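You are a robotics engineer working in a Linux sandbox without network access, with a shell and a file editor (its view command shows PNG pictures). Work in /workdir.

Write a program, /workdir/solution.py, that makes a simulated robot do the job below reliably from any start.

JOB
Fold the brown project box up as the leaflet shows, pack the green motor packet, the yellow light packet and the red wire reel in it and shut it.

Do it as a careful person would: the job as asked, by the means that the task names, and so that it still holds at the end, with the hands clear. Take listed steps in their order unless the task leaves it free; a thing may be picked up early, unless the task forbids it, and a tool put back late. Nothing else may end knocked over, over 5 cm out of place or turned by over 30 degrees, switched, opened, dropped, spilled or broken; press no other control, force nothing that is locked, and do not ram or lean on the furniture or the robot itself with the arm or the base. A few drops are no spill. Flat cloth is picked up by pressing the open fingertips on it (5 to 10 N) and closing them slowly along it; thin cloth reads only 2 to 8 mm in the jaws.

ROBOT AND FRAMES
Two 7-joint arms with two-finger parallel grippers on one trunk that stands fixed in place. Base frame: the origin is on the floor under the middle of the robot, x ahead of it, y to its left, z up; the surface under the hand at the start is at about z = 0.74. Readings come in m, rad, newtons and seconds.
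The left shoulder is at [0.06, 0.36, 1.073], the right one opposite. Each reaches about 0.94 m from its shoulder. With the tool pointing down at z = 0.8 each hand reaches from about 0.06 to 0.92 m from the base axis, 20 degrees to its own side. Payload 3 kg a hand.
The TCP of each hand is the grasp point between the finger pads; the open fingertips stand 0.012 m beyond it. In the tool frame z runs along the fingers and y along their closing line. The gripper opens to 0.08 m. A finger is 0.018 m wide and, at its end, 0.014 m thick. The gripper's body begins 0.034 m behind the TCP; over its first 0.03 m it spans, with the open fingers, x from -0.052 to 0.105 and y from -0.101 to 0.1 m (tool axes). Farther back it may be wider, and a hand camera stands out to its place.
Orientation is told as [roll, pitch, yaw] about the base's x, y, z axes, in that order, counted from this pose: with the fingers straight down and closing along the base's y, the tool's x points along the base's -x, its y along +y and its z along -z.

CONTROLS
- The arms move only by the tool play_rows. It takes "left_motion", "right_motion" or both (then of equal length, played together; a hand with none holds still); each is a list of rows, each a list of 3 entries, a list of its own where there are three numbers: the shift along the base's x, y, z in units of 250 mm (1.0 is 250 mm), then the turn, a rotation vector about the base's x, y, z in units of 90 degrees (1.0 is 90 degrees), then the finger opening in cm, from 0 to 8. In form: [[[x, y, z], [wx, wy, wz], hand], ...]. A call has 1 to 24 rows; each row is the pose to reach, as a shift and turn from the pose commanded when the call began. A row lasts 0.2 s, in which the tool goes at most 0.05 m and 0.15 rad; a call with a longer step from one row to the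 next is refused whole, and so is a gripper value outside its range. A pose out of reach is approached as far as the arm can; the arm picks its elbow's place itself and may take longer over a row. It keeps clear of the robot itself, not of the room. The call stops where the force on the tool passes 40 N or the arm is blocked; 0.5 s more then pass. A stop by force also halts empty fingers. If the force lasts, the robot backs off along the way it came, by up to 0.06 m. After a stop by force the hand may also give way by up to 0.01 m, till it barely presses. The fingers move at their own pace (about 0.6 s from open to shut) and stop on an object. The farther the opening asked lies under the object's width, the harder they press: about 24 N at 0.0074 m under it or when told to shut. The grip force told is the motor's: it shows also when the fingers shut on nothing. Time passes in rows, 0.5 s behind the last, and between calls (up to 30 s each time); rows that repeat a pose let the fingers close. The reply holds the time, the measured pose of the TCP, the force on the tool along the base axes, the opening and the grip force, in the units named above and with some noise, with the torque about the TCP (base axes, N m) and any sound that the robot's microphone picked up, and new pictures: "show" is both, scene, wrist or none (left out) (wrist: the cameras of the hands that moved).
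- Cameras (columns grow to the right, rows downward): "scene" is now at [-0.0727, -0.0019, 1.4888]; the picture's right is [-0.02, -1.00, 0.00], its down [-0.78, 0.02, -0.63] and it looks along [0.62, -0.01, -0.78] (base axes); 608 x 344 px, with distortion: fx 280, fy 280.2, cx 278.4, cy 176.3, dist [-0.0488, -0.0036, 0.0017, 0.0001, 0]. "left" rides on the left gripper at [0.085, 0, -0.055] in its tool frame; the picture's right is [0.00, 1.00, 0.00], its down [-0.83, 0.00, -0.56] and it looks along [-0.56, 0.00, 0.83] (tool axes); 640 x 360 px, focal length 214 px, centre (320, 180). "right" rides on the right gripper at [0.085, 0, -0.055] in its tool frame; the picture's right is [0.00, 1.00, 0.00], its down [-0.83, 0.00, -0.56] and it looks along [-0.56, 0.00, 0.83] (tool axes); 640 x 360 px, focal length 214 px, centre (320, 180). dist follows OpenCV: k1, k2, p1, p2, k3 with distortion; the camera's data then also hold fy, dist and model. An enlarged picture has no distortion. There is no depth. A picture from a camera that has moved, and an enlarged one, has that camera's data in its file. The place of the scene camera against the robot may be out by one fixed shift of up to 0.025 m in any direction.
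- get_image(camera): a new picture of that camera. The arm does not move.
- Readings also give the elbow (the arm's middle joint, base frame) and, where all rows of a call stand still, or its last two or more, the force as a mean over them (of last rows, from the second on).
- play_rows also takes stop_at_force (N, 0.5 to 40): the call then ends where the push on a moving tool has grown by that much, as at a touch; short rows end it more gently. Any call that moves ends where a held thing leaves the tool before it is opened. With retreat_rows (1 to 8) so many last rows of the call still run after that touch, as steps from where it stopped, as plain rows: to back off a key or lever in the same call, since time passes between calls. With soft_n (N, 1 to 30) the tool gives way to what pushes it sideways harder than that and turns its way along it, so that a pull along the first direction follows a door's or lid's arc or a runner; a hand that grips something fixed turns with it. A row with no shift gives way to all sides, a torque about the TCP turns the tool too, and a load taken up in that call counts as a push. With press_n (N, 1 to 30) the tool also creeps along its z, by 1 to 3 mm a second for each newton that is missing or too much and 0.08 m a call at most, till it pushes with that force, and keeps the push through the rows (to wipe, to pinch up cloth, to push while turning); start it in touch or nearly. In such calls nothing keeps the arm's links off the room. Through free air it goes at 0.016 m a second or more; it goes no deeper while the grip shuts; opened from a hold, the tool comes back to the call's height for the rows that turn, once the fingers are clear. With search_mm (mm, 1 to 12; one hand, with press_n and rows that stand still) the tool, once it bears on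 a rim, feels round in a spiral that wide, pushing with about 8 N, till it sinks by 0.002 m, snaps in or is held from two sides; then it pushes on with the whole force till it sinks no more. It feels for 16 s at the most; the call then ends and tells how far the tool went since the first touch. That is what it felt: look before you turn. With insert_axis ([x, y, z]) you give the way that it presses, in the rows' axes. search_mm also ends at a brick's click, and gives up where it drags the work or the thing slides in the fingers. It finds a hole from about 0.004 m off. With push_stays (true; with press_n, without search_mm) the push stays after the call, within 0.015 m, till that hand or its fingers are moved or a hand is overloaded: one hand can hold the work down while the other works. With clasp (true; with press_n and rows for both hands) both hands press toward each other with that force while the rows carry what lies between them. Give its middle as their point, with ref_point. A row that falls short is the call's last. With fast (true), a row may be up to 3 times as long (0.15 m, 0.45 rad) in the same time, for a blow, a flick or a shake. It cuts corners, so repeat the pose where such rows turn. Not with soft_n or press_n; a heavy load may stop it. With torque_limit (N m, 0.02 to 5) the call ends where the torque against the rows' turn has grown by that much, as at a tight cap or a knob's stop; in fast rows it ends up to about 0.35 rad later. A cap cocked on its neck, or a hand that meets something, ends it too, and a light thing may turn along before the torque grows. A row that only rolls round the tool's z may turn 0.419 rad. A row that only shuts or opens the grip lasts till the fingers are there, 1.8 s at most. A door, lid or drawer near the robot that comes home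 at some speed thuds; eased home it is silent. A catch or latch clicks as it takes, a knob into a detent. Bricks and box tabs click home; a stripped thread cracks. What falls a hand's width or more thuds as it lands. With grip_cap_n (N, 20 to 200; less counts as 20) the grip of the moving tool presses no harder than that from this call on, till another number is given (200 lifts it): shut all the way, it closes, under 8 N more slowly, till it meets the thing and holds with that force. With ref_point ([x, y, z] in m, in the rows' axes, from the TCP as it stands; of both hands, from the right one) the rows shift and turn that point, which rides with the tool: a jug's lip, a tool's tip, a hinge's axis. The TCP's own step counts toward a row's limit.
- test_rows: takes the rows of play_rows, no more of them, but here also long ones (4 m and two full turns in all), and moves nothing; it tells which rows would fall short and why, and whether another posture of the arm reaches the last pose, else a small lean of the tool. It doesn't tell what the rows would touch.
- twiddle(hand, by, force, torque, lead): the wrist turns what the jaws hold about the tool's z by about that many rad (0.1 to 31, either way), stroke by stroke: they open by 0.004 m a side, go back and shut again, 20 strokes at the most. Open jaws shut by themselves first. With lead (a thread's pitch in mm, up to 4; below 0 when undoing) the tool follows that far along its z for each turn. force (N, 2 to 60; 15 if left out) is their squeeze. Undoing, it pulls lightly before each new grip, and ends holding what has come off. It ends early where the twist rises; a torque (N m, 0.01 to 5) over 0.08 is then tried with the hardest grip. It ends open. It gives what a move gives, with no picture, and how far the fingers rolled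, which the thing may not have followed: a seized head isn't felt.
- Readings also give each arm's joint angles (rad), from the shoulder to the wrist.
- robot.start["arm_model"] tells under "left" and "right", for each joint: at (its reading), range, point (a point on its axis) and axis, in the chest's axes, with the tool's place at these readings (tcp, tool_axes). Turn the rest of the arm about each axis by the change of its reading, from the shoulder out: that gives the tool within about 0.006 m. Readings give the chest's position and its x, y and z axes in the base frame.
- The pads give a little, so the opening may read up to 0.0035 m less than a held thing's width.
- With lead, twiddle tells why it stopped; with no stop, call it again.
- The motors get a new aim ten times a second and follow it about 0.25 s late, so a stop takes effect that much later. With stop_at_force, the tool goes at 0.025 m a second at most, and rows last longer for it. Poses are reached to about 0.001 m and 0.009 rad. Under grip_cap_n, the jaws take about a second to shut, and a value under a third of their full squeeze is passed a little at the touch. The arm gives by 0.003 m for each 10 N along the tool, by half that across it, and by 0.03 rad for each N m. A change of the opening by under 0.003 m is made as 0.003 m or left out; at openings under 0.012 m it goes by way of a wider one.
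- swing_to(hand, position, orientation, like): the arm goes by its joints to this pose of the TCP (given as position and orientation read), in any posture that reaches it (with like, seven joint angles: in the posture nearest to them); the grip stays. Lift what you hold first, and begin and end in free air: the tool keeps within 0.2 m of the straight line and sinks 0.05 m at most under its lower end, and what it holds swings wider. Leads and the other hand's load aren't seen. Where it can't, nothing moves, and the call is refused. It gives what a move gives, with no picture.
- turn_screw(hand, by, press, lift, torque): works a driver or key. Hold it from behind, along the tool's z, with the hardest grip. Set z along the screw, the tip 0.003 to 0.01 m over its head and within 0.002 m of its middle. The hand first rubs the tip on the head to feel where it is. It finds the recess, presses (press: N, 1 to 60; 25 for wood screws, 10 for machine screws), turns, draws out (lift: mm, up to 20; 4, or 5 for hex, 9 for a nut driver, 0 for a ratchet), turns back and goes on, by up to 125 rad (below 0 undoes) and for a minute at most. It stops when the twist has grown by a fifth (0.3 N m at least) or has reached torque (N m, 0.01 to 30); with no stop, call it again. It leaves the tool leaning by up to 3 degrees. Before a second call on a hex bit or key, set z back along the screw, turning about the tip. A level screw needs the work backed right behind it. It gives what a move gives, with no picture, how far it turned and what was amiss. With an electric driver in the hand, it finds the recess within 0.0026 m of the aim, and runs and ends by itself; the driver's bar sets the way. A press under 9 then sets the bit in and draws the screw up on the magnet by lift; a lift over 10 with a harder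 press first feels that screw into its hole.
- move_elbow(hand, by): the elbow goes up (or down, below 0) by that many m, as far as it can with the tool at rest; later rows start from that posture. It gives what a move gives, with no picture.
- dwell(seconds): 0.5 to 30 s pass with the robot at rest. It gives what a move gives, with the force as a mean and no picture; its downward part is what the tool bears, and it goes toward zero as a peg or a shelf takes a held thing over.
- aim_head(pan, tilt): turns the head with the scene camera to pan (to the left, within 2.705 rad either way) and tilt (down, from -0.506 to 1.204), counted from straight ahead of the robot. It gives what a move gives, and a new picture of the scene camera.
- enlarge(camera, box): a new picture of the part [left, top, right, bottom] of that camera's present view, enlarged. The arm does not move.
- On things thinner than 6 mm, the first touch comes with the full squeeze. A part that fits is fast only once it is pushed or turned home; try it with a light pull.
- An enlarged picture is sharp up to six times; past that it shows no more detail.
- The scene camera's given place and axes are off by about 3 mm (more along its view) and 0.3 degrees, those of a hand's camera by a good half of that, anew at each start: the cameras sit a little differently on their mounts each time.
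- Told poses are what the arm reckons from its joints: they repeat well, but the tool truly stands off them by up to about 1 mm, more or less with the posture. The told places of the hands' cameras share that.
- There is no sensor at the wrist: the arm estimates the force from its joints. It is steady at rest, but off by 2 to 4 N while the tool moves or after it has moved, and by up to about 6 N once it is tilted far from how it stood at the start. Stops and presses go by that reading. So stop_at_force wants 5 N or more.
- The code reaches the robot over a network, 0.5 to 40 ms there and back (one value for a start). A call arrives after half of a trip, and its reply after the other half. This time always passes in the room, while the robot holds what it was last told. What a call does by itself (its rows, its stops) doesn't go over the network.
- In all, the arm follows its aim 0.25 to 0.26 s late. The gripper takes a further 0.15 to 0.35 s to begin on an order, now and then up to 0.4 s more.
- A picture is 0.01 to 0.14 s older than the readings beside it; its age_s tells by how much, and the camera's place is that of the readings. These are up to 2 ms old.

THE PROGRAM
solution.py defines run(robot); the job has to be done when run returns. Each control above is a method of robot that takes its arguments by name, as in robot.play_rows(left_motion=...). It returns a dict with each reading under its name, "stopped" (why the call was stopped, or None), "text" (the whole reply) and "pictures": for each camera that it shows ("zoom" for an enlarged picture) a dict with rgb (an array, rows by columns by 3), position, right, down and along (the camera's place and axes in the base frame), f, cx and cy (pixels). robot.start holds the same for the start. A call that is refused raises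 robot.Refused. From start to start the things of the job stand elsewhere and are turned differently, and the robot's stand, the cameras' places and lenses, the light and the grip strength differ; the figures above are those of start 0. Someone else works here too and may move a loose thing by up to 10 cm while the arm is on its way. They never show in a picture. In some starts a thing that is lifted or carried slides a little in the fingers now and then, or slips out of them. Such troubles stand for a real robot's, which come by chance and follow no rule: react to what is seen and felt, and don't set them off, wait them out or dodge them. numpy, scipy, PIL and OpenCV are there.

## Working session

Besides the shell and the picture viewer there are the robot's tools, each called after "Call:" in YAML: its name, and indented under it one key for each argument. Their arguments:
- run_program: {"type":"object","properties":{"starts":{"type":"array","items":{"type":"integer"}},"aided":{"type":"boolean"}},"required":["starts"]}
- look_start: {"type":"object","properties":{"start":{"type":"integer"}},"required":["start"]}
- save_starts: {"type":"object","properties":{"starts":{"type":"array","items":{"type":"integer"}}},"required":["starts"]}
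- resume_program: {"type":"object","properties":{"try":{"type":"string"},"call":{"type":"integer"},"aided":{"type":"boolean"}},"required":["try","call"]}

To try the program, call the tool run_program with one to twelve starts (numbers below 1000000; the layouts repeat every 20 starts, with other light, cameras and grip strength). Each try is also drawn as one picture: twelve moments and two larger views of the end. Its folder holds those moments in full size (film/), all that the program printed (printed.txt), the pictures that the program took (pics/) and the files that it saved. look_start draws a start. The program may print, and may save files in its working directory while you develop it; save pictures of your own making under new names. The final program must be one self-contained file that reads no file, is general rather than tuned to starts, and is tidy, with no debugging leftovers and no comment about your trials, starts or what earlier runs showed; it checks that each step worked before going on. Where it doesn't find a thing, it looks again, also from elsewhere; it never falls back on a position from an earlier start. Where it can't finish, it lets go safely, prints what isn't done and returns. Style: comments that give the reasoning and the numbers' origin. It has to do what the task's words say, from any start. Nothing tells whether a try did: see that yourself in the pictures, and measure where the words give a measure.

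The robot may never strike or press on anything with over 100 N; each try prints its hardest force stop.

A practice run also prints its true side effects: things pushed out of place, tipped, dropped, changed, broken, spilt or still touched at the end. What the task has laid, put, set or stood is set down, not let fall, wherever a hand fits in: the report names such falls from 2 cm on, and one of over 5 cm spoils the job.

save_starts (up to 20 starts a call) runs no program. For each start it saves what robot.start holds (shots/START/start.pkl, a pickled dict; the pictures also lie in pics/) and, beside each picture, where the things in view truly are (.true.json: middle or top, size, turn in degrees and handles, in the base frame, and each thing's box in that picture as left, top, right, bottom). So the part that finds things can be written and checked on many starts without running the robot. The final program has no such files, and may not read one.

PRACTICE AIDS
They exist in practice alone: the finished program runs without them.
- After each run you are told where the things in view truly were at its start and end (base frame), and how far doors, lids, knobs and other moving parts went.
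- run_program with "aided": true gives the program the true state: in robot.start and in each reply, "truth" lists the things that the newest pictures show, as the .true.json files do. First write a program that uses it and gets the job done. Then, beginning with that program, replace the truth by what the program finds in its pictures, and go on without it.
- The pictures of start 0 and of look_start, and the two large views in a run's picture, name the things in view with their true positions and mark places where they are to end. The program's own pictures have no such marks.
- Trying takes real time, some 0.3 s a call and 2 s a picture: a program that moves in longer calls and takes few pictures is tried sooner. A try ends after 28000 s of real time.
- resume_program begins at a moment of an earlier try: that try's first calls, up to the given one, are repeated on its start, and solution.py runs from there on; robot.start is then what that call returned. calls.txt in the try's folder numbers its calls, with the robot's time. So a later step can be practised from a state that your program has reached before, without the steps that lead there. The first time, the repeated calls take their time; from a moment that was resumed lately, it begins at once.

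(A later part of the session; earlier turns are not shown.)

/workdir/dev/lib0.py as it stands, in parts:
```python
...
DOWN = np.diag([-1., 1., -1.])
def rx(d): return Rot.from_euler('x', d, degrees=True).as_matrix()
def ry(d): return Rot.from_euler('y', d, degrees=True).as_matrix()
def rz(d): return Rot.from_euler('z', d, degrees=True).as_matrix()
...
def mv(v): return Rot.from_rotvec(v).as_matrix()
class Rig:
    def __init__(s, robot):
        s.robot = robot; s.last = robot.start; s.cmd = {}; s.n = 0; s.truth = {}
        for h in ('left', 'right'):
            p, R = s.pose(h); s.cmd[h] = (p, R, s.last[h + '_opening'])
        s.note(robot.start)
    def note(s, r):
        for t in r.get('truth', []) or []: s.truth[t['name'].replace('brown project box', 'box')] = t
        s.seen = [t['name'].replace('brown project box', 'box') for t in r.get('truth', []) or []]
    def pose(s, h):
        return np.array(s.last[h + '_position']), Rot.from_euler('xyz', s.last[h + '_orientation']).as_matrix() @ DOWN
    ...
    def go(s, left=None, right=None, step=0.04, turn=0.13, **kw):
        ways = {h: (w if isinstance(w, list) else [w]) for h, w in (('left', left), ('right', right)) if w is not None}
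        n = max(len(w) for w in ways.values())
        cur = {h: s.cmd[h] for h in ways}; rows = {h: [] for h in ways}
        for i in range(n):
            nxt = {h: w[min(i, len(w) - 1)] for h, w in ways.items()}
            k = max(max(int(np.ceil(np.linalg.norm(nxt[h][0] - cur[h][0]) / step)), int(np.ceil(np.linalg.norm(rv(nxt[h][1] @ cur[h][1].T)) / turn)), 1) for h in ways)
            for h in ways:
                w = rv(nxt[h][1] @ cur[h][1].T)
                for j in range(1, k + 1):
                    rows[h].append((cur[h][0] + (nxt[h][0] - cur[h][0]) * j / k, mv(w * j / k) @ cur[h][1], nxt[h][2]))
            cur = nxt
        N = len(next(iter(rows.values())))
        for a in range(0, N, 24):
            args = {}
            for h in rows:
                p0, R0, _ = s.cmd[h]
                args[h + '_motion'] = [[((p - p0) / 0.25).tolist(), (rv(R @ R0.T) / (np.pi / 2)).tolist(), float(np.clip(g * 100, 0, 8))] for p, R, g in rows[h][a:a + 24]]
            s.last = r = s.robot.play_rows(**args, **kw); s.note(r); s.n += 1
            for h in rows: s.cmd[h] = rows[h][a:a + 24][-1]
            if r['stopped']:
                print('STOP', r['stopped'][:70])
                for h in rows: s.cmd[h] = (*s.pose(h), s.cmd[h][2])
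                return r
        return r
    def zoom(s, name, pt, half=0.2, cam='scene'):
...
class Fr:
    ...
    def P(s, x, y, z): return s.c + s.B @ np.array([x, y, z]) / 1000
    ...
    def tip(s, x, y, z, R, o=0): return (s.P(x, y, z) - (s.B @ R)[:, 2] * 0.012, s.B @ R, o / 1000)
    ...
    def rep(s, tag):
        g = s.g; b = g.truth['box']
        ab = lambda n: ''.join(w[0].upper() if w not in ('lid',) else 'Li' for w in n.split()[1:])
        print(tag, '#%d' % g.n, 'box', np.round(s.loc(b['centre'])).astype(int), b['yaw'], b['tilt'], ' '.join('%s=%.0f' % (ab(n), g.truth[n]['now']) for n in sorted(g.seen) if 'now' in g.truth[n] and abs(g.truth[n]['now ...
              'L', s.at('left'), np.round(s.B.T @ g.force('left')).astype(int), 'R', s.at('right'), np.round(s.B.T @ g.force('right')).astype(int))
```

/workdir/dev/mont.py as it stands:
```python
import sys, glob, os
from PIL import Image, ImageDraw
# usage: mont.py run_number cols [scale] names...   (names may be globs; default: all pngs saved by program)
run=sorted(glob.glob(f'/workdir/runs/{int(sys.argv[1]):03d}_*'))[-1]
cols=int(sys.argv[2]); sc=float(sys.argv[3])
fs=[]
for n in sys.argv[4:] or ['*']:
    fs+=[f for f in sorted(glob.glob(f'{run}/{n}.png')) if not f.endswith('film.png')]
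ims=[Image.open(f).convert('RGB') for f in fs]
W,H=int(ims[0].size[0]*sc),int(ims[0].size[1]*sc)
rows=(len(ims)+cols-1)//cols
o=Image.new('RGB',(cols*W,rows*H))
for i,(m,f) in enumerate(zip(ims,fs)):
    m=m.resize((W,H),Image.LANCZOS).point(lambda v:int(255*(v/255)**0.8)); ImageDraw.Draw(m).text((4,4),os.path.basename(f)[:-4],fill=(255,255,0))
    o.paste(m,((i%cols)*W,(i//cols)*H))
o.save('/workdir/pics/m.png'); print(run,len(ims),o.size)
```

```bash
cd /workdir
cd dev; cat > e3.py <<'EOF'
def run(robot):
    g = Rig(robot); f = Fr(g); tip = f.tip
    def both(x, z, tilt=0, lean=0, y=0, o=0):
        return dict(left=tip(-x, y, z, ry(-tilt) @ rx(lean) @ DOWN, o), right=tip(x, y, z, ry(tilt) @ rx(lean) @ rz(180) @ DOWN, o))
    def go(*ps, **kw): return g.go(left=[p['left'] for p in ps], right=[p['right'] for p in ps], **kw)
    def ang(): return g.truth['box right side']['now']
    go(both(150, 100), both(150, 10))
    g.zoom('a0', f.P(0, 0, 30), 0.25)
    for tilt, lean, z0 in ((0, 0, 0.2), (0, 15, 3.8), (-5, 15, 4.5)):
        print('variant', tilt, lean)
        go(both(150, 10, tilt, lean), both(147, z0, tilt, lean))
        go(both(137, z0, tilt, lean), step=0.003); f.rep('in')
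        for dz, dx in ((4, 1), (8, 2.5), (12, 4), (16, 6), (20, 9), (24, 13)):
            go(both(137 - dx, z0 + dz, tilt, lean), step=0.005); f.rep(f'dz{dz}')
            if dz > 6 and ang() < dz * 0.5: break
        else: break
    g.zoom('a1', f.P(0, 0, 30), 0.25)
    if ang() < 10: return
    go(both(150, 25)); f.rep('off')
EOF
cat lib0.py e3.py > ../solution.py
```

```text
(no output)
```

Call:
run_program:
  starts: [0]
  aided: true

```text
start 0: the program ran to its end; ended at 16 s after 15 calls; force stops 1, the hardest at 40 N; side effects: hk box right side is still touched; hk box left side is still touched; picture: runs/012_start0/film.png
truly, at the start (base frame, m): brown project box middle [0.541, 0.001, 0.741], turned -74.0 degrees; green motor packet middle [0.624, 0.235, 0.75], turned -130.0 degrees; brown project box inside top [0.542, 0.002, 0.743], turned -74.0 degrees; yellow light packet middle [0.434, 0.17, 0.749], turned 28.0 degrees; red wire reel middle [0.583, -0.242, 0.75], turned 102.0 degrees; brown project box right back ear middle [0.646, -0.083, 0.741], turned to 0.0 degrees (shut 90.0, open 0.0); brown project box right side middle [0.571, -0.105, 0.741], turned to 0.0 degrees (shut 90.0, open 0.0); deck spacer middle [0.586, 0.52, 0.766], turned 90.0 degrees; brass thumb nut middle [0.526, 0.52, 0.754], turned 90.0 degrees; brown project box right lid wing middle [0.716, -0.052, 0.741], turned to 0.0 degrees (shut 90.0, open 0.0); brown project box left back ear middle [0.585, 0.129, 0.741], turned to 0.0 degrees (shut 90.0, open 0.0); brown project box right front ear middle [0.494, -0.127, 0.741], turned to -0.0 degrees (shut 90.0, open 0.0); rover battery middle [0.466, 0.527, 0.755], turned -90.0 degrees;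 brown project box left lid wing middle [0.661, 0.14, 0.741], turned to 0.0 degrees (shut 90.0, open 0.0); brown project box left side middle [0.51, 0.108, 0.741], turned to 0.0 degrees (shut 90.0, open 0.0); deck spacer middle [0.586, 0.57, 0.766], turned 90.0 degrees
truly, at the end (base frame, m): brown project box middle [0.543, 0.001, 0.747], turned -75.0 degrees; green motor packet middle [0.624, 0.235, 0.75], turned -130.0 degrees; brown project box inside top [0.544, 0.002, 0.748], turned -75.0 degrees; yellow light packet middle [0.434, 0.17, 0.749], turned 28.0 degrees; red wire reel middle [0.583, -0.242, 0.75], turned 102.0 degrees; brown project box right side middle [0.572, -0.105, 0.747], turned to 1.5 degrees (shut 90.0, open 0.0); brown project box left side middle [0.513, 0.108, 0.747], turned to 0.9 degrees (shut 90.0, open 0.0); brown project box left front ear middle [0.436, 0.087, 0.747], turned to 0.0 degrees (shut 90.0, open 0.0); brown project box right front ear middle [0.495, -0.126, 0.748], turned to 0.0 degrees (shut 90.0, open 0.0); brown project box right back ear middle [0.647, -0.084, 0.747], turned to 0.0 degrees (shut 90.0, open 0.0); brown project box left back ear middle [0.588, 0.128, 0.746], turned to 0.0 degrees (shut 90.0, open 0.0); brown project box front wall middle [0.467, -0.019, 0.747], turned to 0.1 degrees (shut 90.0, open 0.0); brown project box back wall middle [0.618, 0.022, 0.746], turned to -0.0 degrees (shut 90.0, open 0.0); brown project box right lid wing middle [0.717, -0.054, 0.746], turned to 0.1 degrees (shut 90.0, open 0.0); brown project box left lid wing middle [0.664, 0.139, 0.746], turned to 0.1 degrees (shut 90.0, open 0.0); brown project box wall top middle [0.443, -0.026, 0.747], turned to -0.0 degrees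 (shut 90.0, open 0.0)
truly, parts that move: brown project box right back ear turns from 90 (shut) to 0 (open) degrees: 0 at the start, 0 to 0 on the way, 0 at the end; brown project box right side turns from 90 (shut) to 0 (open) degrees: 0 at the start, 0 to 1.5 on the way, 1.5 at the end; brown project box right lid wing turns from 90 (shut) to 0 (open) degrees: 0 at the start, 0 to 0.1 on the way, 0.1 at the end; brown project box left back ear turns from 90 (shut) to 0 (open) degrees: 0 at the start, 0 to 0.1 on the way, 0 at the end; brown project box right front ear turns from 90 (shut) to 0 (open) degrees: -0 at the start, -0 to 0.1 on the way, 0 at the end; brown project box left lid wing turns from 90 (shut) to 0 (open) degrees: 0 at the start, 0 to 0.1 on the way, 0.1 at the end; brown project box left side turns from 90 (shut) to 0 (open) degrees: 0 at the start, -0.1 to 1 on the way, 0.9 at the end; brown project box left front ear turns from 90 (shut) to 0 (open) degrees: -0 at the start, -0 to -0 on the way, 0 at the end
variant 0 0
STOP stopped in row 2 (left hand): the force on the tool passed its limit a
in #4 box [0 0 2] -74.0 0  L [-140.3    0.1    0.3] [-9 -4  1] R [140.5  -0.7   0.5] [7 0 2]
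dz4 #5 box [0 0 4] -74.0 0  L [-140.1   -0.5    2. ] [-11  -3  -2] R [140.7  -0.5   3.2] [ 9 -1 -1]
dz8 #6 box [0 0 7] -74.0 0  L [-140.    -0.1    5.2] [-14   0  -3] R [140.6  -0.4   7.5] [13 -1  2]
variant 0 15
in #8 box [0 2 2] -75.0 0  L [-140.6    0.2    3.6] [-7 -2  2] R [139.8  -0.6   4.3] [ 6 -2  2]
dz4 #9 box [0 2 4] -75.0 0  L [-140.1    0.7    6.1] [-9 -2 -2] R [139.8  -0.7   7.5] [ 7 -3 -1]
dz8 #10 box [1 2 7] -74.0 0 LS=1 RS=1 L [-139.6    0.4   10. ] [-11  -1  -2] R [139.8  -0.6  10.7] [ 9 -2  2]
variant -5 15
in #12 box [1 2 2] -75.0 0 LS=1 RS=1 L [-140.    -0.2    4.5] [-8 -1  2] R [140.6  -0.5   4.6] [ 4 -1  1]
dz4 #13 box [1 2 3] -74.0 0 LS=1 RS=1 L [-139.3   -0.2    6.3] [-10  -1  -2] R [140.1  -0.3   8.1] [6 0 1]
dz8 #14 box [1 2 6] -75.0 0 LS=1 RS=2 L [-139.5   -0.1   10.4] [-11  -2  -1] R [139.9  -1.2  10.9] [9 1 2]
```

```bash
cd /workdir/dev; cat > e4.py <<'EOF'
def run(robot):
    g = Rig(robot)
    cam = robot.start['pictures']['scene']
    p = np.array([0.45, 0.03, 1.0])
    g.go(left=(np.array([0.45, 0.5, 1.05]), DOWN, 0))
    v = p + [0, -0.08, 0] - cam['position']; v /= np.linalg.norm(v)
    z = np.array([0, 1., 0]); z -= v * (z @ v); z /= np.linalg.norm(z)
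    out = {}
    for name, R in (('x', np.c_[v, np.cross(z, v), z]), ('y', np.c_[np.cross(v, z), v, z])):
        if name == 'x': R = np.c_[-v, np.cross(z, -v), z]
        try:
            r = robot.swing_to(hand='right', position=p.tolist(), orientation=Rot.from_matrix(R @ DOWN.T).as_euler('xyz').tolist()); g.last = r
        except robot.Refused as e: print(e); continue
        r = g.zoom(name, p + [0, -0.1, 0], 0.2)
        out[name] = (r['pictures']['zoom'], g.pose('right'), g.last['right_joint angles'])
    pickle.dump(out, open('o.pkl', 'wb'))
EOF
cat lib0.py e4.py > ../solution.py
```

```text
(no output)
```

Call:
run_program:
  starts: [0]

```text
start 0: the program ran to its end; ended at 8 s after 5 calls; force stops 0; side effects: none; picture: runs/013_start0/film.png
truly, at the start (base frame, m): brown project box middle [0.541, 0.001, 0.741], turned -74.0 degrees; green motor packet middle [0.624, 0.235, 0.75], turned -130.0 degrees; brown project box inside top [0.542, 0.002, 0.743], turned -74.0 degrees; yellow light packet middle [0.434, 0.17, 0.749], turned 28.0 degrees; red wire reel middle [0.583, -0.242, 0.75], turned 102.0 degrees; brown project box right back ear middle [0.646, -0.083, 0.741], turned to 0.0 degrees (shut 90.0, open 0.0); brown project box right side middle [0.571, -0.105, 0.741], turned to 0.0 degrees (shut 90.0, open 0.0); deck spacer middle [0.586, 0.52, 0.766], turned 90.0 degrees; brass thumb nut middle [0.526, 0.52, 0.754], turned 90.0 degrees; brown project box right lid wing middle [0.716, -0.052, 0.741], turned to 0.0 degrees (shut 90.0, open 0.0); brown project box left back ear middle [0.585, 0.129, 0.741], turned to 0.0 degrees (shut 90.0, open 0.0); brown project box right front ear middle [0.494, -0.127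, 0.741], turned to -0.0 degrees (shut 90.0, open 0.0); rover battery middle [0.466, 0.527, 0.755], turned -90.0 degrees; brown project box left lid wing middle [0.661, 0.14, 0.741], turned to 0.0 degrees (shut 90.0, open 0.0); brown project box left side middle [0.51, 0.108, 0.741], turned to 0.0 degrees (shut 90.0, open 0.0); deck spacer middle [0.586, 0.57, 0.766], turned 90.0 degrees
truly, at the end (base frame, m): brown project box middle [0.541, 0.001, 0.741], turned -74.0 degrees; green motor packet middle [0.624, 0.235, 0.75], turned -130.0 degrees; brown project box inside top [0.542, 0.002, 0.743], turned -74.0 degrees; yellow light packet middle [0.434, 0.17, 0.749], turned 28.0 degrees; red wire reel middle [0.583, -0.242, 0.75], turned 102.0 degrees; brown project box front wall middle [0.465, -0.02, 0.741], turned to -0.0 degrees (shut 90.0, open 0.0); brown project box wall top middle [0.441, -0.027, 0.741], turned to -0.0 degrees (shut 90.0, open 0.0); brown project box left front ear middle [0.433, 0.085, 0.741], turned to -0.0 degrees (shut 90.0, open 0.0); brown project box inner wall middle [0.418, -0.034, 0.741], turned to 0.0 degrees (shut 90.0, open 0.0); brown project box left side middle [0.51, 0.108, 0.741], turned to 0.0 degrees (shut 90.0, open 0.0); rover battery middle [0.466, 0.527, 0.755], turned -90.0 degrees; brass thumb nut middle [0.526, 0.52, 0.754], turned 90.0 degrees; brown project box right front ear middle [0.494, -0.127, 0.741], turned to -0.0 degrees (shut 90.0, open 0.0); brown project box back wall middle [0.616, 0.023, 0.741], turned to -0.0 degrees (shut 90.0, open 0.0); brown project box left back ear middle [0.585, 0.129, 0.741], turned to 0.0 degrees (shut 90.0, open 0.0); rover battery middle [0.466, 0.595, 0.755], turned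 -90.0 degrees
truly, parts that move: brown project box right back ear turns from 90 (shut) to 0 (open) degrees: 0 at the start, 0 to 0 on the way, 0 at the end; brown project box right side turns from 90 (shut) to 0 (open) degrees: 0 at the start, 0 to 0 on the way, 0 at the end; brown project box right lid wing turns from 90 (shut) to 0 (open) degrees: 0 at the start, 0 to 0 on the way, 0 at the end; brown project box left back ear turns from 90 (shut) to 0 (open) degrees: 0 at the start, 0 to 0 on the way, 0 at the end; brown project box right front ear turns from 90 (shut) to 0 (open) degrees: -0 at the start, -0 to -0 on the way, -0 at the end; brown project box left lid wing turns from 90 (shut) to 0 (open) degrees: 0 at the start, 0 to 0 on the way, 0 at the end; brown project box left side turns from 90 (shut) to 0 (open) degrees: 0 at the start, 0 to 0 on the way, 0 at the end; brown project box front wall turns from 90 (shut) to 0 (open) degrees: -0 at the start, -0 to -0 on the way, -0 at the end
```

```bash
cd /workdir; cat > /tmp/b.py <<'EOF'
import pickle, numpy as np, cv2
o=pickle.load(open('/workdir/runs/013_start0/o.pkl','rb'))
ims=[]
for n,(c,(p,R),q) in o.items():
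    ax=R[:,1] if n=='x' else R[:,0]
    S=3
    W,U=np.meshgrid(np.arange(-20*S,300*S)/S,np.arange(-120*S,120*S)/S)
    P=p+R[:,2]*0.012-W[...,None]*R[:,2]/1000+U[...,None]*ax/1000
    d=P-c['position']; z=d@c['along']
    im=cv2.remap(c['rgb'],(c['cx']+c['f']*(d@c['right'])/z).astype('f4'),(c['cy']+c['f']*(d@c['down'])/z).astype('f4'),cv2.INTER_CUBIC)
    for w in range(0,300,20):
        cv2.line(im,((w+20)*S,0),((w+20)*S,240*S),(0,160,255),1); cv2.putText(im,str(w),((w+20)*S,12),0,0.4,(255,255,0))
    for u in range(-100,120,20):
        cv2.line(im,(0,(u+120)*S),(320*S,(u+120)*S),(0,160,255),1); cv2.putText(im,str(u),(0,(u+120)*S),0,0.4,(255,255,0))
    ims.append(im)
cv2.imwrite('/workdir/pics/m.png',np.hstack(ims)[...,::-1])
EOF
python3 /tmp/b.py
```

```text
(no output)
```

View /workdir/pics/m.png

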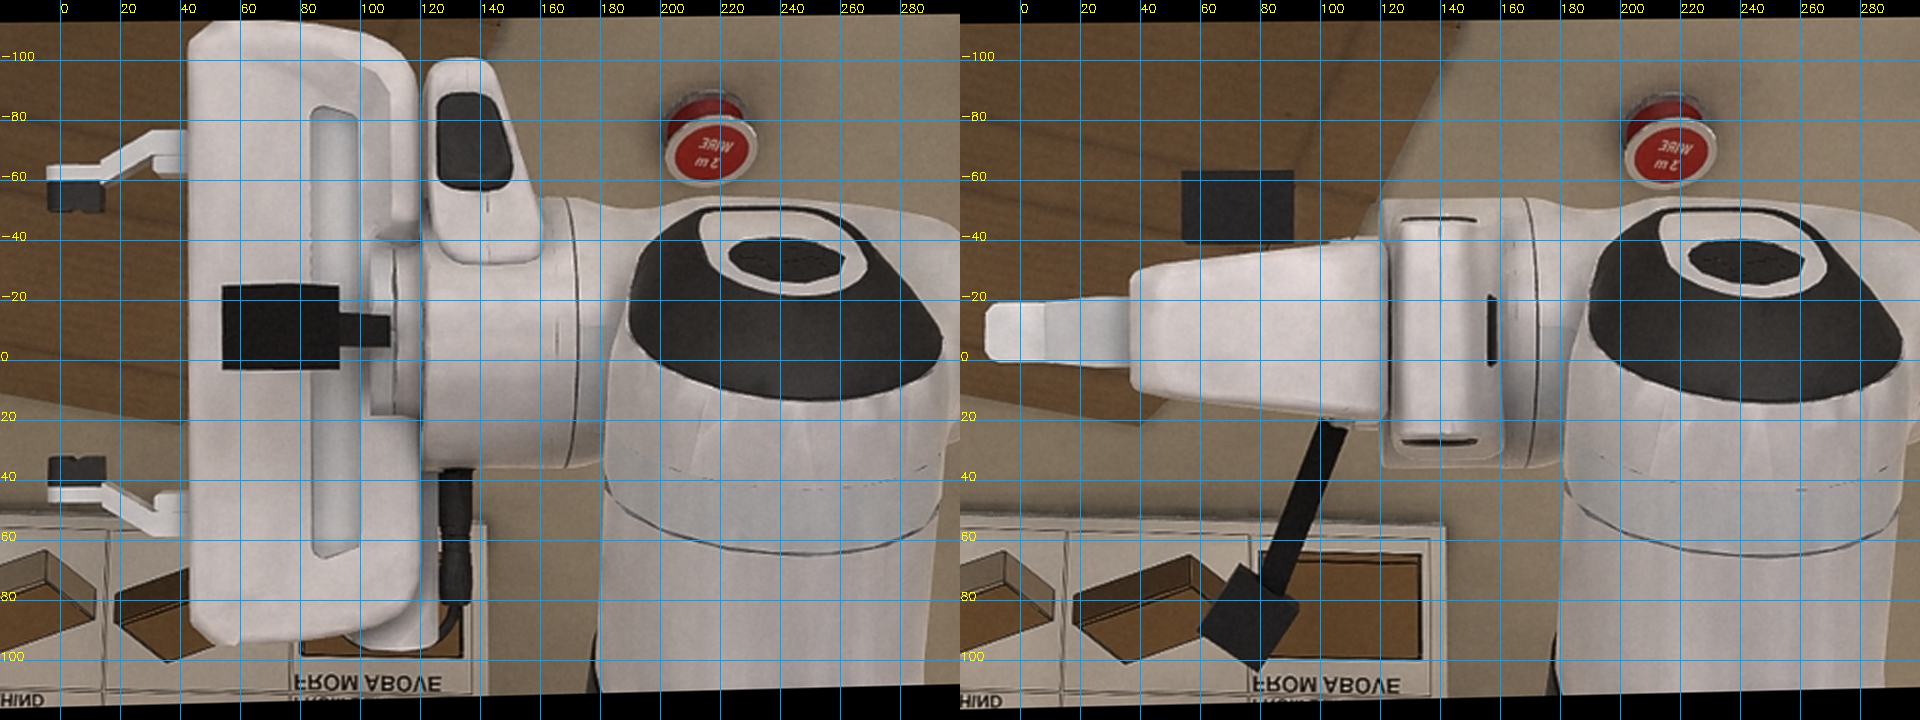

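```bash
cd /workdir
cd dev; cat > lib1.py <<'EOF'
HW = 8.7
class Crease:
    """frame with u pointing outward across a crease (angle ang in the box frame), origin on the crease"""
    def __init__(s, f, ang, x, y):
        s.f = f; s.Q = rz(ang); s.o = np.array([x, y, 0.])
    def pt(s, u, t, z): return s.o + s.Q @ np.array([u, t, z])
    def push(s, u, z, tilt=0, t=0, o=0):
        # leading edge of the shut fingertips at (u, z); camera outward, wrist leaning outward
        R = s.Q @ ry(tilt) @ rz(180) @ DOWN
        return s.f.tip(*(s.pt(u, t, z) + HW * R[:, 0]), R, o)
    def on(s, a, r, tilt, t=0):
        a = np.radians(a)
        return s.push(r * np.cos(a) + 1.5 * np.sin(a), 1.5 + r * np.sin(a) - 1.5 * np.cos(a), tilt, t)
    def dir(s, u, z): return (s.f.B @ s.Q @ np.array([u, 0, z])).tolist()
def up(p, dz): return (p[0] + [0, 0, dz / 1000], p[1], p[2])
def hold(g, f, hand, x, y, ang, tilt, z=3, o=0, n=25, come=True):
    R = rz(ang) @ ry(tilt) @ rz(180) @ DOWN
    p = f.tip(x, y, z + HW * np.sin(np.radians(abs(tilt))) + 1.5, R, o)
    if come: g.go(**{hand: [up(p, 60), up(p, 6)]})
    g.go(**{hand: [p] * 8}, step=0.003, press_n=n, push_stays=True, insert_axis=[0, 0, -1])
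    g.cmd[hand] = (*g.pose(hand), g.cmd[hand][2])
def sync(g, hand): g.cmd[hand] = (*g.pose(hand), g.cmd[hand][2])
def lift(g, f, hand, c, L, top, t=0, n=9):
    g.go(**{hand: [c.push(L + 7, 50, 0, t), c.push(L + 7, 4, 0, t)]})
    g.go(**{hand: [c.push(L + 5, 0.2, 0, t), c.push(L + 1, 0.2, 0, t)]}, step=0.002)
    g.go(**{hand: [c.push(L + 1, 0.2, 0, t)] * 6}, press_n=n, insert_axis=c.dir(-1, 0)); f.rep('edge')
    sync(g, hand)
    p0 = g.cmd[hand]
    rows = []
    for a in np.radians(np.linspace(0, top, 15)[1:]):
        rows.append((p0[0] + np.array(c.dir(L * (np.cos(a) - 1), L * np.sin(a))) / 1000, p0[1], p0[2]))
    g.go(**{hand: rows}, press_n=n, insert_axis=c.dir(-1, 0)); f.rep('lifted')
    sync(g, hand)
EOF
cat > e5.py <<'EOF'
def run(robot):
    g = Rig(robot); f = Fr(g); tip = f.tip
    c = Crease(f, 0, 89, 0)
    g.go(right=c.push(50, 100), left=tip(-10, 0, 120, ry(-30) @ DOWN))
    hold(g, f, 'left', -10, 0, 180, 30)
    g.zoom('a0', f.P(0, 0, 30), 0.25)
    lift(g, f, 'right', c, 42, 50)
    g.go(right=c.push(55, 30, 15)); f.rep('off')
    g.go(right=[c.push(52, 14, 30), c.push(48, 10.5, 30)])
    for aa in ((30, 45, 60), (75, 90, 105), (120, 135, 150), (160, 170)):
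        g.go(right=[c.on(a, 33, 30) if a < 150 else up(c.on(a, 33, 30), 17.4 * np.sin(np.radians(a - 150))) for a in aa], step=0.008); f.rep(f'a{aa[-1]}')
    g.go(right=[g.cmd['right']] * 8, press_n=10, insert_axis=[0, 0, -1]); sync(g, 'right'); f.rep('flat')
    g.zoom('a1', f.P(0, 0, 30), 0.25)
    g.go(right=[c.on(a, 36, 30) for a in (150, 130, 110, 90, 70)] + [c.push(40, 40, 30)], step=0.01); f.rep('back')
    g.zoom('a2', f.P(0, 0, 30), 0.25)
    # reverse bending
    R = rz(180) @ DOWN
    for a in (70, 50, 30):
        g.go(right=[tip(140, 0, 60, R), tip(60, 0, 60, R), tip(60, 0, 35, R)])
        way = [tip(89 + 35 * np.cos(b) - 1.5 * np.sin(b) - HW, 0, 1.5 + 35 * np.sin(b) + 1.5 * np.cos(b), R) for b in np.radians(np.arange(90, a - 1, -10))]
        g.go(right=way, step=0.01); f.rep(f'rev{a}')
        g.go(right=way[::-1] + [tip(60, 0, 35, R)], step=0.01); f.rep(f'  free')
        g.go(right=tip(60, 0, 60, R))
EOF
cat lib0.py lib1.py e5.py > ../solution.py
```

```text
(no output)
```

Call:
run_program:
  starts: [0]
  aided: true

```text
start 0: the program ran to its end; ended at 48 s after 30 calls; force stops 1, the hardest at 40 N; side effects: hk box is still touched; picture: runs/014_start0/film.png
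truly, at the start (base frame, m): brown project box middle [0.541, 0.001, 0.741], turned -74.0 degrees; green motor packet middle [0.624, 0.235, 0.75], turned -130.0 degrees; brown project box inside top [0.542, 0.002, 0.743], turned -74.0 degrees; yellow light packet middle [0.434, 0.17, 0.749], turned 28.0 degrees; red wire reel middle [0.583, -0.242, 0.75], turned 102.0 degrees; brown project box right back ear middle [0.646, -0.083, 0.741], turned to 0.0 degrees (shut 90.0, open 0.0); brown project box right side middle [0.571, -0.105, 0.741], turned to 0.0 degrees (shut 90.0, open 0.0); deck spacer middle [0.586, 0.52, 0.766], turned 90.0 degrees; brass thumb nut middle [0.526, 0.52, 0.754], turned 90.0 degrees; brown project box right lid wing middle [0.716, -0.052, 0.741], turned to 0.0 degrees (shut 90.0, open 0.0); brown project box left back ear middle [0.585, 0.129, 0.741], turned to 0.0 degrees (shut 90.0, open 0.0); brown project box right front ear middle [0.494, -0.127, 0.741], turned to -0.0 degrees (shut 90.0, open 0.0); rover battery middle [0.466, 0.527, 0.755], turned -90.0 degrees; brown project box left lid wing middle [0.661, 0.14, 0.741], turned to 0.0 degrees (shut 90.0, open 0.0); brown project box left side middle [0.51, 0.108, 0.741], turned to 0.0 degrees (shut 90.0, open 0.0); deck spacer middle [0.586, 0.57, 0.766], turned 90.0 degrees
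truly, at the end (base frame, m): brown project box middle [0.537, 0.027, 0.741], turned -76.0 degrees; green motor packet middle [0.624, 0.235, 0.75], turned -130.0 degrees; brown project box inside top [0.539, 0.027, 0.743], turned -76.0 degrees; yellow light packet middle [0.434, 0.17, 0.749], turned 28.0 degrees; red wire reel middle [0.575, -0.238, 0.75], turned 108.0 degrees; brown project box right side middle [0.565, -0.08, 0.742], turned to 0.0 degrees (shut 90.0, open 0.0); brown project box front wall middle [0.462, 0.007, 0.742], turned to 0.0 degrees (shut 90.0, open 0.0); brown project box back wall middle [0.613, 0.046, 0.742], turned to 0.0 degrees (shut 90.0, open 0.0); brown project box wall top middle [0.437, 0.001, 0.742], turned to -0.0 degrees (shut 90.0, open 0.0); brown project box right front ear middle [0.487, -0.1, 0.742], turned to 0.0 degrees (shut 90.0, open 0.0); brown project box right back ear middle [0.64, -0.061, 0.742], turned to 0.0 degrees (shut 90.0, open 0.0); brown project box left side middle [0.51, 0.134, 0.742], turned to 0.1 degrees (shut 90.0, open 0.0); brown project box inner wall middle [0.414, -0.005, 0.742], turned to -0.0 degrees (shut 90.0, open 0.0); brown project box left front ear middle [0.432, 0.114, 0.742], turned to 0.0 degrees (shut 90.0, open 0.0); brown project box left back ear middle [0.585, 0.153, 0.742], turned to 0.1 degrees (shut 90.0, open 0.0); brown project box lid middle [0.684, 0.064, 0.742], turned to -0.0 degrees (shut 90.0, open 0.0)
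truly, parts that move: brown project box right back ear turns from 90 (shut) to 0 (open) degrees: 0 at the start, 0 to 0 on the way, 0 at the end; brown project box right side turns from 90 (shut) to 0 (open) degrees: 0 at the start, 0 to 0.5 on the way, 0 at the end; brown project box right lid wing turns from 90 (shut) to 0 (open) degrees: 0 at the start, 0 to 0 on the way, 0 at the end; brown project box left back ear turns from 90 (shut) to 0 (open) degrees: 0 at the start, 0 to 0.1 on the way, 0.1 at the end; brown project box right front ear turns from 90 (shut) to 0 (open) degrees: -0 at the start, -0 to -0 on the way, 0 at the end; brown project box left lid wing turns from 90 (shut) to 0 (open) degrees: 0 at the start, 0 to 0 on the way, 0 at the end; brown project box left side turns from 90 (shut) to 0 (open) degrees: 0 at the start, 0 to 0.1 on the way, 0.1 at the end; brown project box back wall turns from 90 (shut) to 0 (open) degrees: -0 at the start, -0 to -0 on the way, 0 at the end
STOP stopped in row 3 (left hand): the force on the tool passed its limit a
edge #7 box [-22   2   2] -75.0 0  L [-10.5   0.1   7.7] [-1  1 -1] R [119.2  -0.6   0.3] [ 0 -1  1]
STOP stopped in row 10 (left hand): the arm was blocked (arm near the other
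lifted #8 box [-27   3   1] -76.0 0  L [-10.5   0.1   7.6] [-1  0 -2] R [81.3 -0.3 21.1] [-1 -1  0]
off #9 box [-27   3   1] -76.0 0  L [-10.5   0.1   7.7] [-2  0  0] R [150.9  -0.   28.3] [-2  0  0]
a60 #11 box [-27   3   1] -76.0 0  L [-10.5   0.2   7.7] [ 0  0 -2] R [114.7  -0.   24.9] [1 1 0]
a105 #12 box [-27   3   1] -76.0 0  L [-10.5   0.3   7.7] [ 0  0 -2] R [89.4 -0.5 29.5] [0 2 1]
a150 #13 box [-27   3   1] -76.0 0  L [-10.5   0.3   7.7] [ 0  0 -2] R [68.3 -0.1 14.9] [1 1 2]
a170 #14 box [-27   3   1] -76.0 0  L [-10.6   0.2   7.7] [ 0  0 -2] R [64.1  0.1 10.3] [-1  0  1]
flat #15 box [-27   3   1] -76.0 0  L [-10.6   0.1   7.8] [ 0  0 -2] R [64.   0.2  7.3] [-2 -2  9]
back #17 box [-27   3   1] -76.0 0  L [-10.5   0.3   7.6] [ 0  0 -2] R [136.7  -0.2  32.6] [1 0 0]
rev70 #20 box [-26   2   1] -76.0 0  L [-10.7   0.3   7.6] [-1 -1 -1] R [90.7 -0.3 32.3] [-3  2  2]
  free #21 box [-26   2   1] -76.0 0  L [-10.7   0.3   7.6] [-1 -1 -1] R [59.9 -0.3 32.4] [-1 -1  2]
rev50 #24 box [-26   3   1] -76.0 0  L [-10.7   0.3   7.7] [-1 -1  0] R [101.5  -0.2  26.3] [-1  0  0]
  free #25 box [-26   3   1] -76.0 0  L [-10.6   0.3   7.7] [-1  0  0] R [60.  -0.6 31.6] [ 0 -1 -1]
rev30 #28 box [-26   3   1] -76.0 0  L [-10.7   0.3   7.7] [ 0 -1 -1] R [110.1   0.2  17.2] [-1 -1  0]
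  free #29 box [-26   3   2] -76.0 0  L [-10.6   0.3   7.7] [-1  1 -1] R [59.9 -0.9 31.4] [-1  0  1]
```

```bash
cd /workdir/dev; python3 - <<'EOF'
s=open('lib0.py').read()
s=s.replace("print('STOP', r['stopped'][:70])","print('STOP', r['stopped'][:130])\n                if 'stop_at_force' not in kw and s.strict: raise Quit()")
s=s.replace("class Rig:\n","class Quit(Exception): pass\ndef run(robot):\n    g = Rig(robot); f = Fr(g)\n    try: main(robot, g, f)\n    except Quit:\n        g.zoom('zq', f.P(0, 0, 30), 0.25); f.rep('quit')\nclass Rig:\n    strict = True\n")
open('lib0.py','w').write(s)
s=open('lib1.py').read()
s=s.replace("""    g.go(**{hand: [p] * 8}, step=0.003, press_n=n, push_stays=True, insert_axis=[0, 0, -1])
""","""    g.go(**{hand: [p] * 6}, step=0.003, press_n=7, insert_axis=[0, 0, -1]); sync(g, hand)
    g.go(**{hand: [g.cmd[hand]] * 6}, press_n=n, push_stays=True, insert_axis=[0, 0, -1])
""").replace("n=25","n=22")
open('lib1.py','w').write(s)
s=open('e5.py').read()
s=s.replace("def run(robot):\n    g = Rig(robot); f = Fr(g); tip = f.tip","def main(robot, g, f):\n    tip = f.tip").replace("-10, 0","-45, 0")
open('e5.py','w').write(s)
EOF
cat lib0.py lib1.py e5.py > ../solution.py
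```

```text
(no output)
```

Call:
run_program:
  starts: [0]
  aided: true

```text
start 0: the program ran to its end; ended at 51 s after 31 calls; force stops 0; side effects: hk box is still touched; picture: runs/015_start0/film.png
truly, at the start (base frame, m): brown project box middle [0.541, 0.001, 0.741], turned -74.0 degrees; green motor packet middle [0.624, 0.235, 0.75], turned -130.0 degrees; brown project box inside top [0.542, 0.002, 0.743], turned -74.0 degrees; yellow light packet middle [0.434, 0.17, 0.749], turned 28.0 degrees; red wire reel middle [0.583, -0.242, 0.75], turned 102.0 degrees; brown project box right back ear middle [0.646, -0.083, 0.741], turned to 0.0 degrees (shut 90.0, open 0.0); brown project box right side middle [0.571, -0.105, 0.741], turned to 0.0 degrees (shut 90.0, open 0.0); deck spacer middle [0.586, 0.52, 0.766], turned 90.0 degrees; brass thumb nut middle [0.526, 0.52, 0.754], turned 90.0 degrees; brown project box right lid wing middle [0.716, -0.052, 0.741], turned to 0.0 degrees (shut 90.0, open 0.0); brown project box left back ear middle [0.585, 0.129, 0.741], turned to 0.0 degrees (shut 90.0, open 0.0); brown project box right front ear middle [0.494, -0.127, 0.741], turned to -0.0 degrees (shut 90.0, open 0.0); rover battery middle [0.466, 0.527, 0.755], turned -90.0 degrees; brown project box left lid wing middle [0.661, 0.14, 0.741], turned to 0.0 degrees (shut 90.0, open 0.0); brown project box left side middle [0.51, 0.108, 0.741], turned to 0.0 degrees (shut 90.0, open 0.0); deck spacer middle [0.586, 0.57, 0.766], turned 90.0 degrees
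truly, at the end (base frame, m): brown project box middle [0.541, 0.002, 0.741], turned -74.0 degrees; green motor packet middle [0.624, 0.235, 0.75], turned -130.0 degrees; brown project box inside top [0.543, 0.002, 0.743], turned -74.0 degrees; yellow light packet middle [0.434, 0.17, 0.749], turned 28.0 degrees; red wire reel middle [0.574, -0.237, 0.75], turned 109.0 degrees; brown project box left side middle [0.51, 0.108, 0.741], turned to 0.1 degrees (shut 90.0, open 0.0); brown project box right side middle [0.572, -0.105, 0.742], turned to 0.8 degrees (shut 90.0, open 0.0); brown project box back wall middle [0.616, 0.023, 0.741], turned to 0.1 degrees (shut 90.0, open 0.0); brown project box front wall middle [0.466, -0.02, 0.742], turned to 0.0 degrees (shut 90.0, open 0.0); brown project box left back ear middle [0.585, 0.129, 0.742], turned to 0.1 degrees (shut 90.0, open 0.0); brown project box left front ear middle [0.433, 0.085, 0.742], turned to 0.0 degrees (shut 90.0, open 0.0); brown project box right back ear middle [0.646, -0.083, 0.742], turned to 0.1 degrees (shut 90.0, open 0.0); brown project box right front ear middle [0.494, -0.127, 0.742], turned to -0.0 degrees (shut 90.0, open 0.0); brown project box wall top middle [0.442, -0.027, 0.742], turned to -0.0 degrees (shut 90.0, open 0.0); brown project box inner wall middle [0.418, -0.034, 0.742], turned to -0.0 degrees (shut 90.0, open 0.0); brown project box lid middle [0.686, 0.043, 0.742], turned to -0.0 degrees (shut 90.0, open 0.0)
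truly, parts that move: brown project box right back ear turns from 90 (shut) to 0 (open) degrees: 0 at the start, 0 to 0.1 on the way, 0.1 at the end; brown project box right side turns from 90 (shut) to 0 (open) degrees: 0 at the start, 0 to 0.8 on the way, 0.8 at the end; brown project box right lid wing turns from 90 (shut) to 0 (open) degrees: 0 at the start, 0 to 0 on the way, -0 at the end; brown project box left back ear turns from 90 (shut) to 0 (open) degrees: 0 at the start, 0 to 0.1 on the way, 0.1 at the end; brown project box right front ear turns from 90 (shut) to 0 (open) degrees: -0 at the start, -0 to -0 on the way, -0 at the end; brown project box left lid wing turns from 90 (shut) to 0 (open) degrees: 0 at the start, 0 to 0 on the way, 0 at the end; brown project box left side turns from 90 (shut) to 0 (open) degrees: 0 at the start, 0 to 0.1 on the way, 0.1 at the end; brown project box back wall turns from 90 (shut) to 0 (open) degrees: -0 at the start, -0 to 0.1 on the way, 0.1 at the end
edge #8 box [0 0 1] -74.0 0  L [-44.5   0.2   7.1] [-3 -3 24] R [140.1  -0.4   0.6] [ 8 -1  2]
lifted #9 box [-1  0  1] -74.0 0 RS=1 L [-44.5   0.3   7.1] [-2 -3 21] R [80.7 -0.5 32.6] [-2 -2  2]
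off #10 box [-1  0  1] -74.0 0 RS=1 L [-44.5   0.3   7.1] [-2 -2 20] R [153.1   0.   28.4] [1 1 0]
a60 #12 box [-1  0  1] -74.0 0 RS=1 L [-44.5   0.3   7.1] [-2 -3 21] R [114.7   0.3  25.5] [ 0 -1  0]
a105 #13 box [-1  0  1] -74.0 0 RS=1 L [-44.5   0.4   7.1] [-2 -3 21] R [90.1  0.3 29.4] [1 1 0]
a150 #14 box [-1  0  1] -74.0 0 RS=1 L [-44.5   0.4   7.1] [-2 -3 21] R [69.2 -0.2 15.1] [ 0  0 -1]
a170 #15 box [-1  0  1] -74.0 0 RS=1 L [-44.5   0.4   7.1] [-2 -2 21] R [64.9 -0.2 10.8] [0 0 0]
flat #16 box [-1  0  1] -74.0 0 RS=1 L [-44.5   0.4   7.1] [-1 -1 22] R [65.  -0.5  7.6] [ 0 -5 10]
back #18 box [-1  0  1] -74.0 0 RS=1 L [-44.5   0.4   7.1] [-2 -1 23] R [136.3   0.5  31.8] [0 2 1]
rev70 #21 box [-1  0  1] -74.0 0 RS=1 L [-44.4   0.4   7.1] [-1 -1 22] R [90.5 -0.1 31.6] [-1  0  2]
  free #22 box [-1  0  1] -74.0 0 RS=1 L [-44.4   0.4   7.1] [-1 -1 22] R [59.7  0.4 31.2] [-1 -1  0]
rev50 #25 box [-1  0  1] -74.0 0 RS=1 L [-44.4   0.5   7.1] [-1 -1 23] R [101.2   0.7  25.8] [0 0 1]
  free #26 box [-1  0  1] -74.0 0 RS=1 L [-44.4   0.5   7.1] [-1 -1 23] R [60.4  0.7 31.5] [-1  0  2]
rev30 #29 box [-1  0  1] -74.0 0 RS=1 L [-44.4   0.5   7.1] [-1 -1 22] R [109.8   0.6  16.2] [-2 -2  1]
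  free #30 box [-1  0  1] -74.0 0 RS=1 L [-44.4   0.5   7.1] [-1 -1 22] R [60.3  0.3 30.7] [0 0 1]
```

```bash
cd /workdir
cd dev; cat > lib1.py <<'EOF'
HW = 8.7
class Crease:
    """frame with u pointing outward across a crease (angle ang in the box frame), origin on the crease"""
    def __init__(s, f, ang, x, y):
        s.f = f; s.Q = rz(ang); s.o = np.array([x, y, 0.])
    def pt(s, u, t, z): return s.o + s.Q @ np.array([u, t, z])
    def push(s, u, z, tilt=0, t=0, o=0, cam=-1):
        # leading edge of the shut fingertips at (u, z); wrist leaning outward; cam=+1 camera outward
        R = s.Q @ ry(tilt) @ rz(180 if cam > 0 else 0) @ DOWN
        return s.f.tip(*(s.pt(u, t, z) + cam * HW * R[:, 0]), R, o)
    def on(s, a, r, tilt, t=0, cam=-1):
        extra = 2 * HW * max(0, np.sin(np.radians(a - 180 + tilt)))
        a = np.radians(a); n = 1.5 + extra
        return s.push(r * np.cos(a) + n * np.sin(a), 1.5 + r * np.sin(a) - n * np.cos(a), tilt, t, cam=cam)
    def pad(s, u, z, t=0, lean=20, roll=4, o=80, cam=1):
        # low corner of the outer finger's pad at (u, t, z); lean>0: wrist toward -t; cam=+1: camera toward -t
        R = s.Q @ ry(roll) @ rx(lean) @ rz(90 * cam) @ DOWN
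        out = R[:, 1] * np.sign(R[:, 1] @ s.Q[:, 0]); low = R[:, 0] * -np.sign(R[2, 0]) * (abs(lean) > 1)
        return s.f.tip(*(s.pt(u, t, z) - out * o / 2 - low * HW), R, o)
    def dir(s, u, z): return (s.f.B @ s.Q @ np.array([u, 0, z])).tolist()
def up(p, dz): return (p[0] + [0, 0, dz / 1000], p[1], p[2])
def sync(g, hand): g.cmd[hand] = (*g.pose(hand), g.cmd[hand][2])
def press(g, hand, n=22):
    g.go(**{hand: [g.cmd[hand]] * 6}, press_n=7, insert_axis=[0, 0, -1]); sync(g, hand)
    g.go(**{hand: [g.cmd[hand]] * 6}, press_n=n, push_stays=True, insert_axis=[0, 0, -1]); sync(g, hand)
def hold(g, f, hand, x, y, ang, tilt, z=3, o=0, n=22, cam=1, high=60):
    R = rz(ang) @ ry(tilt) @ rz(180 if cam > 0 else 0) @ DOWN
    p = f.tip(x, y, z + HW * np.sin(np.radians(abs(tilt))) + 2.5, R, o)
    g.go(**{hand: [up(p, high), up(p, 8), up(p, 3), p]})
    press(g, hand, n)
def lift(g, f, hand, c, L, top, n=9, high=50, **k):
    g.go(**{hand: [c.pad(L + 8, high, **k), c.pad(L + 8, 8, **k), c.pad(L + 8, 4, **k)]})
    g.go(**{hand: [c.pad(L + 6, 0.7, **k), c.pad(L + 1, 0.7, **k)]}, step=0.002)
    g.go(**{hand: [g.cmd[hand]] * 6}, press_n=n, insert_axis=c.dir(-1, 0)); f.rep('edge')
    sync(g, hand)
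    p0 = g.cmd[hand]
    rows = []
    for a in np.radians(np.linspace(0, top, 15)[1:]):
        rows.append((p0[0] + np.array(c.dir(L * (np.cos(a) - 1), L * np.sin(a))) / 1000, p0[1], p0[2]))
    g.go(**{hand: rows}, press_n=n, insert_axis=c.dir(-1, 0)); f.rep('lifted')
    sync(g, hand)
def shift(p, d): return (p[0] + np.array(d) / 1000, p[1], p[2])
def overbend(g, f, hand, c, L, last=172, t=0, flat=True):
    r = L - 9
    g.go(**{hand: [c.push(L + 12, 60, 30, t), c.push(L + 12, 14, 30, t), c.push(L + 6, 10.5, 30, t)]})
    g.go(**{hand: [c.on(a, r, 30, t) for a in np.linspace(30, last, 18)]}, step=0.008); f.rep('over')
    if flat:
        g.go(**{hand: [g.cmd[hand]] * 6}, press_n=8, insert_axis=[0, 0, -1]); sync(g, hand); f.rep('flat')
def letgo(g, f, hand, c, L, t=0, last=160):
    g.go(**{hand: [c.on(a, L - 7, 30, t) for a in np.arange(last, 55, -20)] + [c.push(L, 60, 30, t)]}, step=0.012); f.rep('back')
EOF
cat > e5.py <<'EOF'
def main(robot, g, f):
    tip = f.tip
    c = Crease(f, 0, 89, 0)
    g.go(right=c.pad(50, 100), left=tip(-65, 0, 120, ry(-30) @ DOWN))
    hold(g, f, 'left', -65, 10, 180, 28)
    g.zoom('a0', f.P(0, 0, 30), 0.25)
    lift(g, f, 'right', c, 42, 50, t=-10)
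    g.go(right=[shift(g.cmd['right'], c.dir(20, 0)), shift(g.cmd['right'], c.dir(30, 40))]); f.rep('off')
    overbend(g, f, 'right', c, 42)
    g.zoom('a1', f.P(0, 0, 30), 0.25)
    letgo(g, f, 'right', c, 42)
    g.zoom('a2', f.P(0, 0, 30), 0.25)
    # reverse bending
    R = rz(180) @ DOWN
    g.go(right=tip(140, 0, 70, R))
    for a in (70, 50, 30):
        g.go(right=[tip(60, 0, 70, R), tip(60, 0, 35, R)])
        way = [tip(89 + 35 * np.cos(b) - 1.5 * np.sin(b) - HW, 0, 1.5 + 35 * np.sin(b) + 1.5 * np.cos(b), R) for b in np.radians(np.arange(90, a - 1, -10))]
        g.go(right=way, step=0.01); f.rep(f'rev{a}')
        g.go(right=way[::-1] + [tip(60, 0, 35, R)], step=0.01); f.rep(f'  free')
EOF
cat lib0.py lib1.py e5.py > ../solution.py
```

```text
(no output)
```

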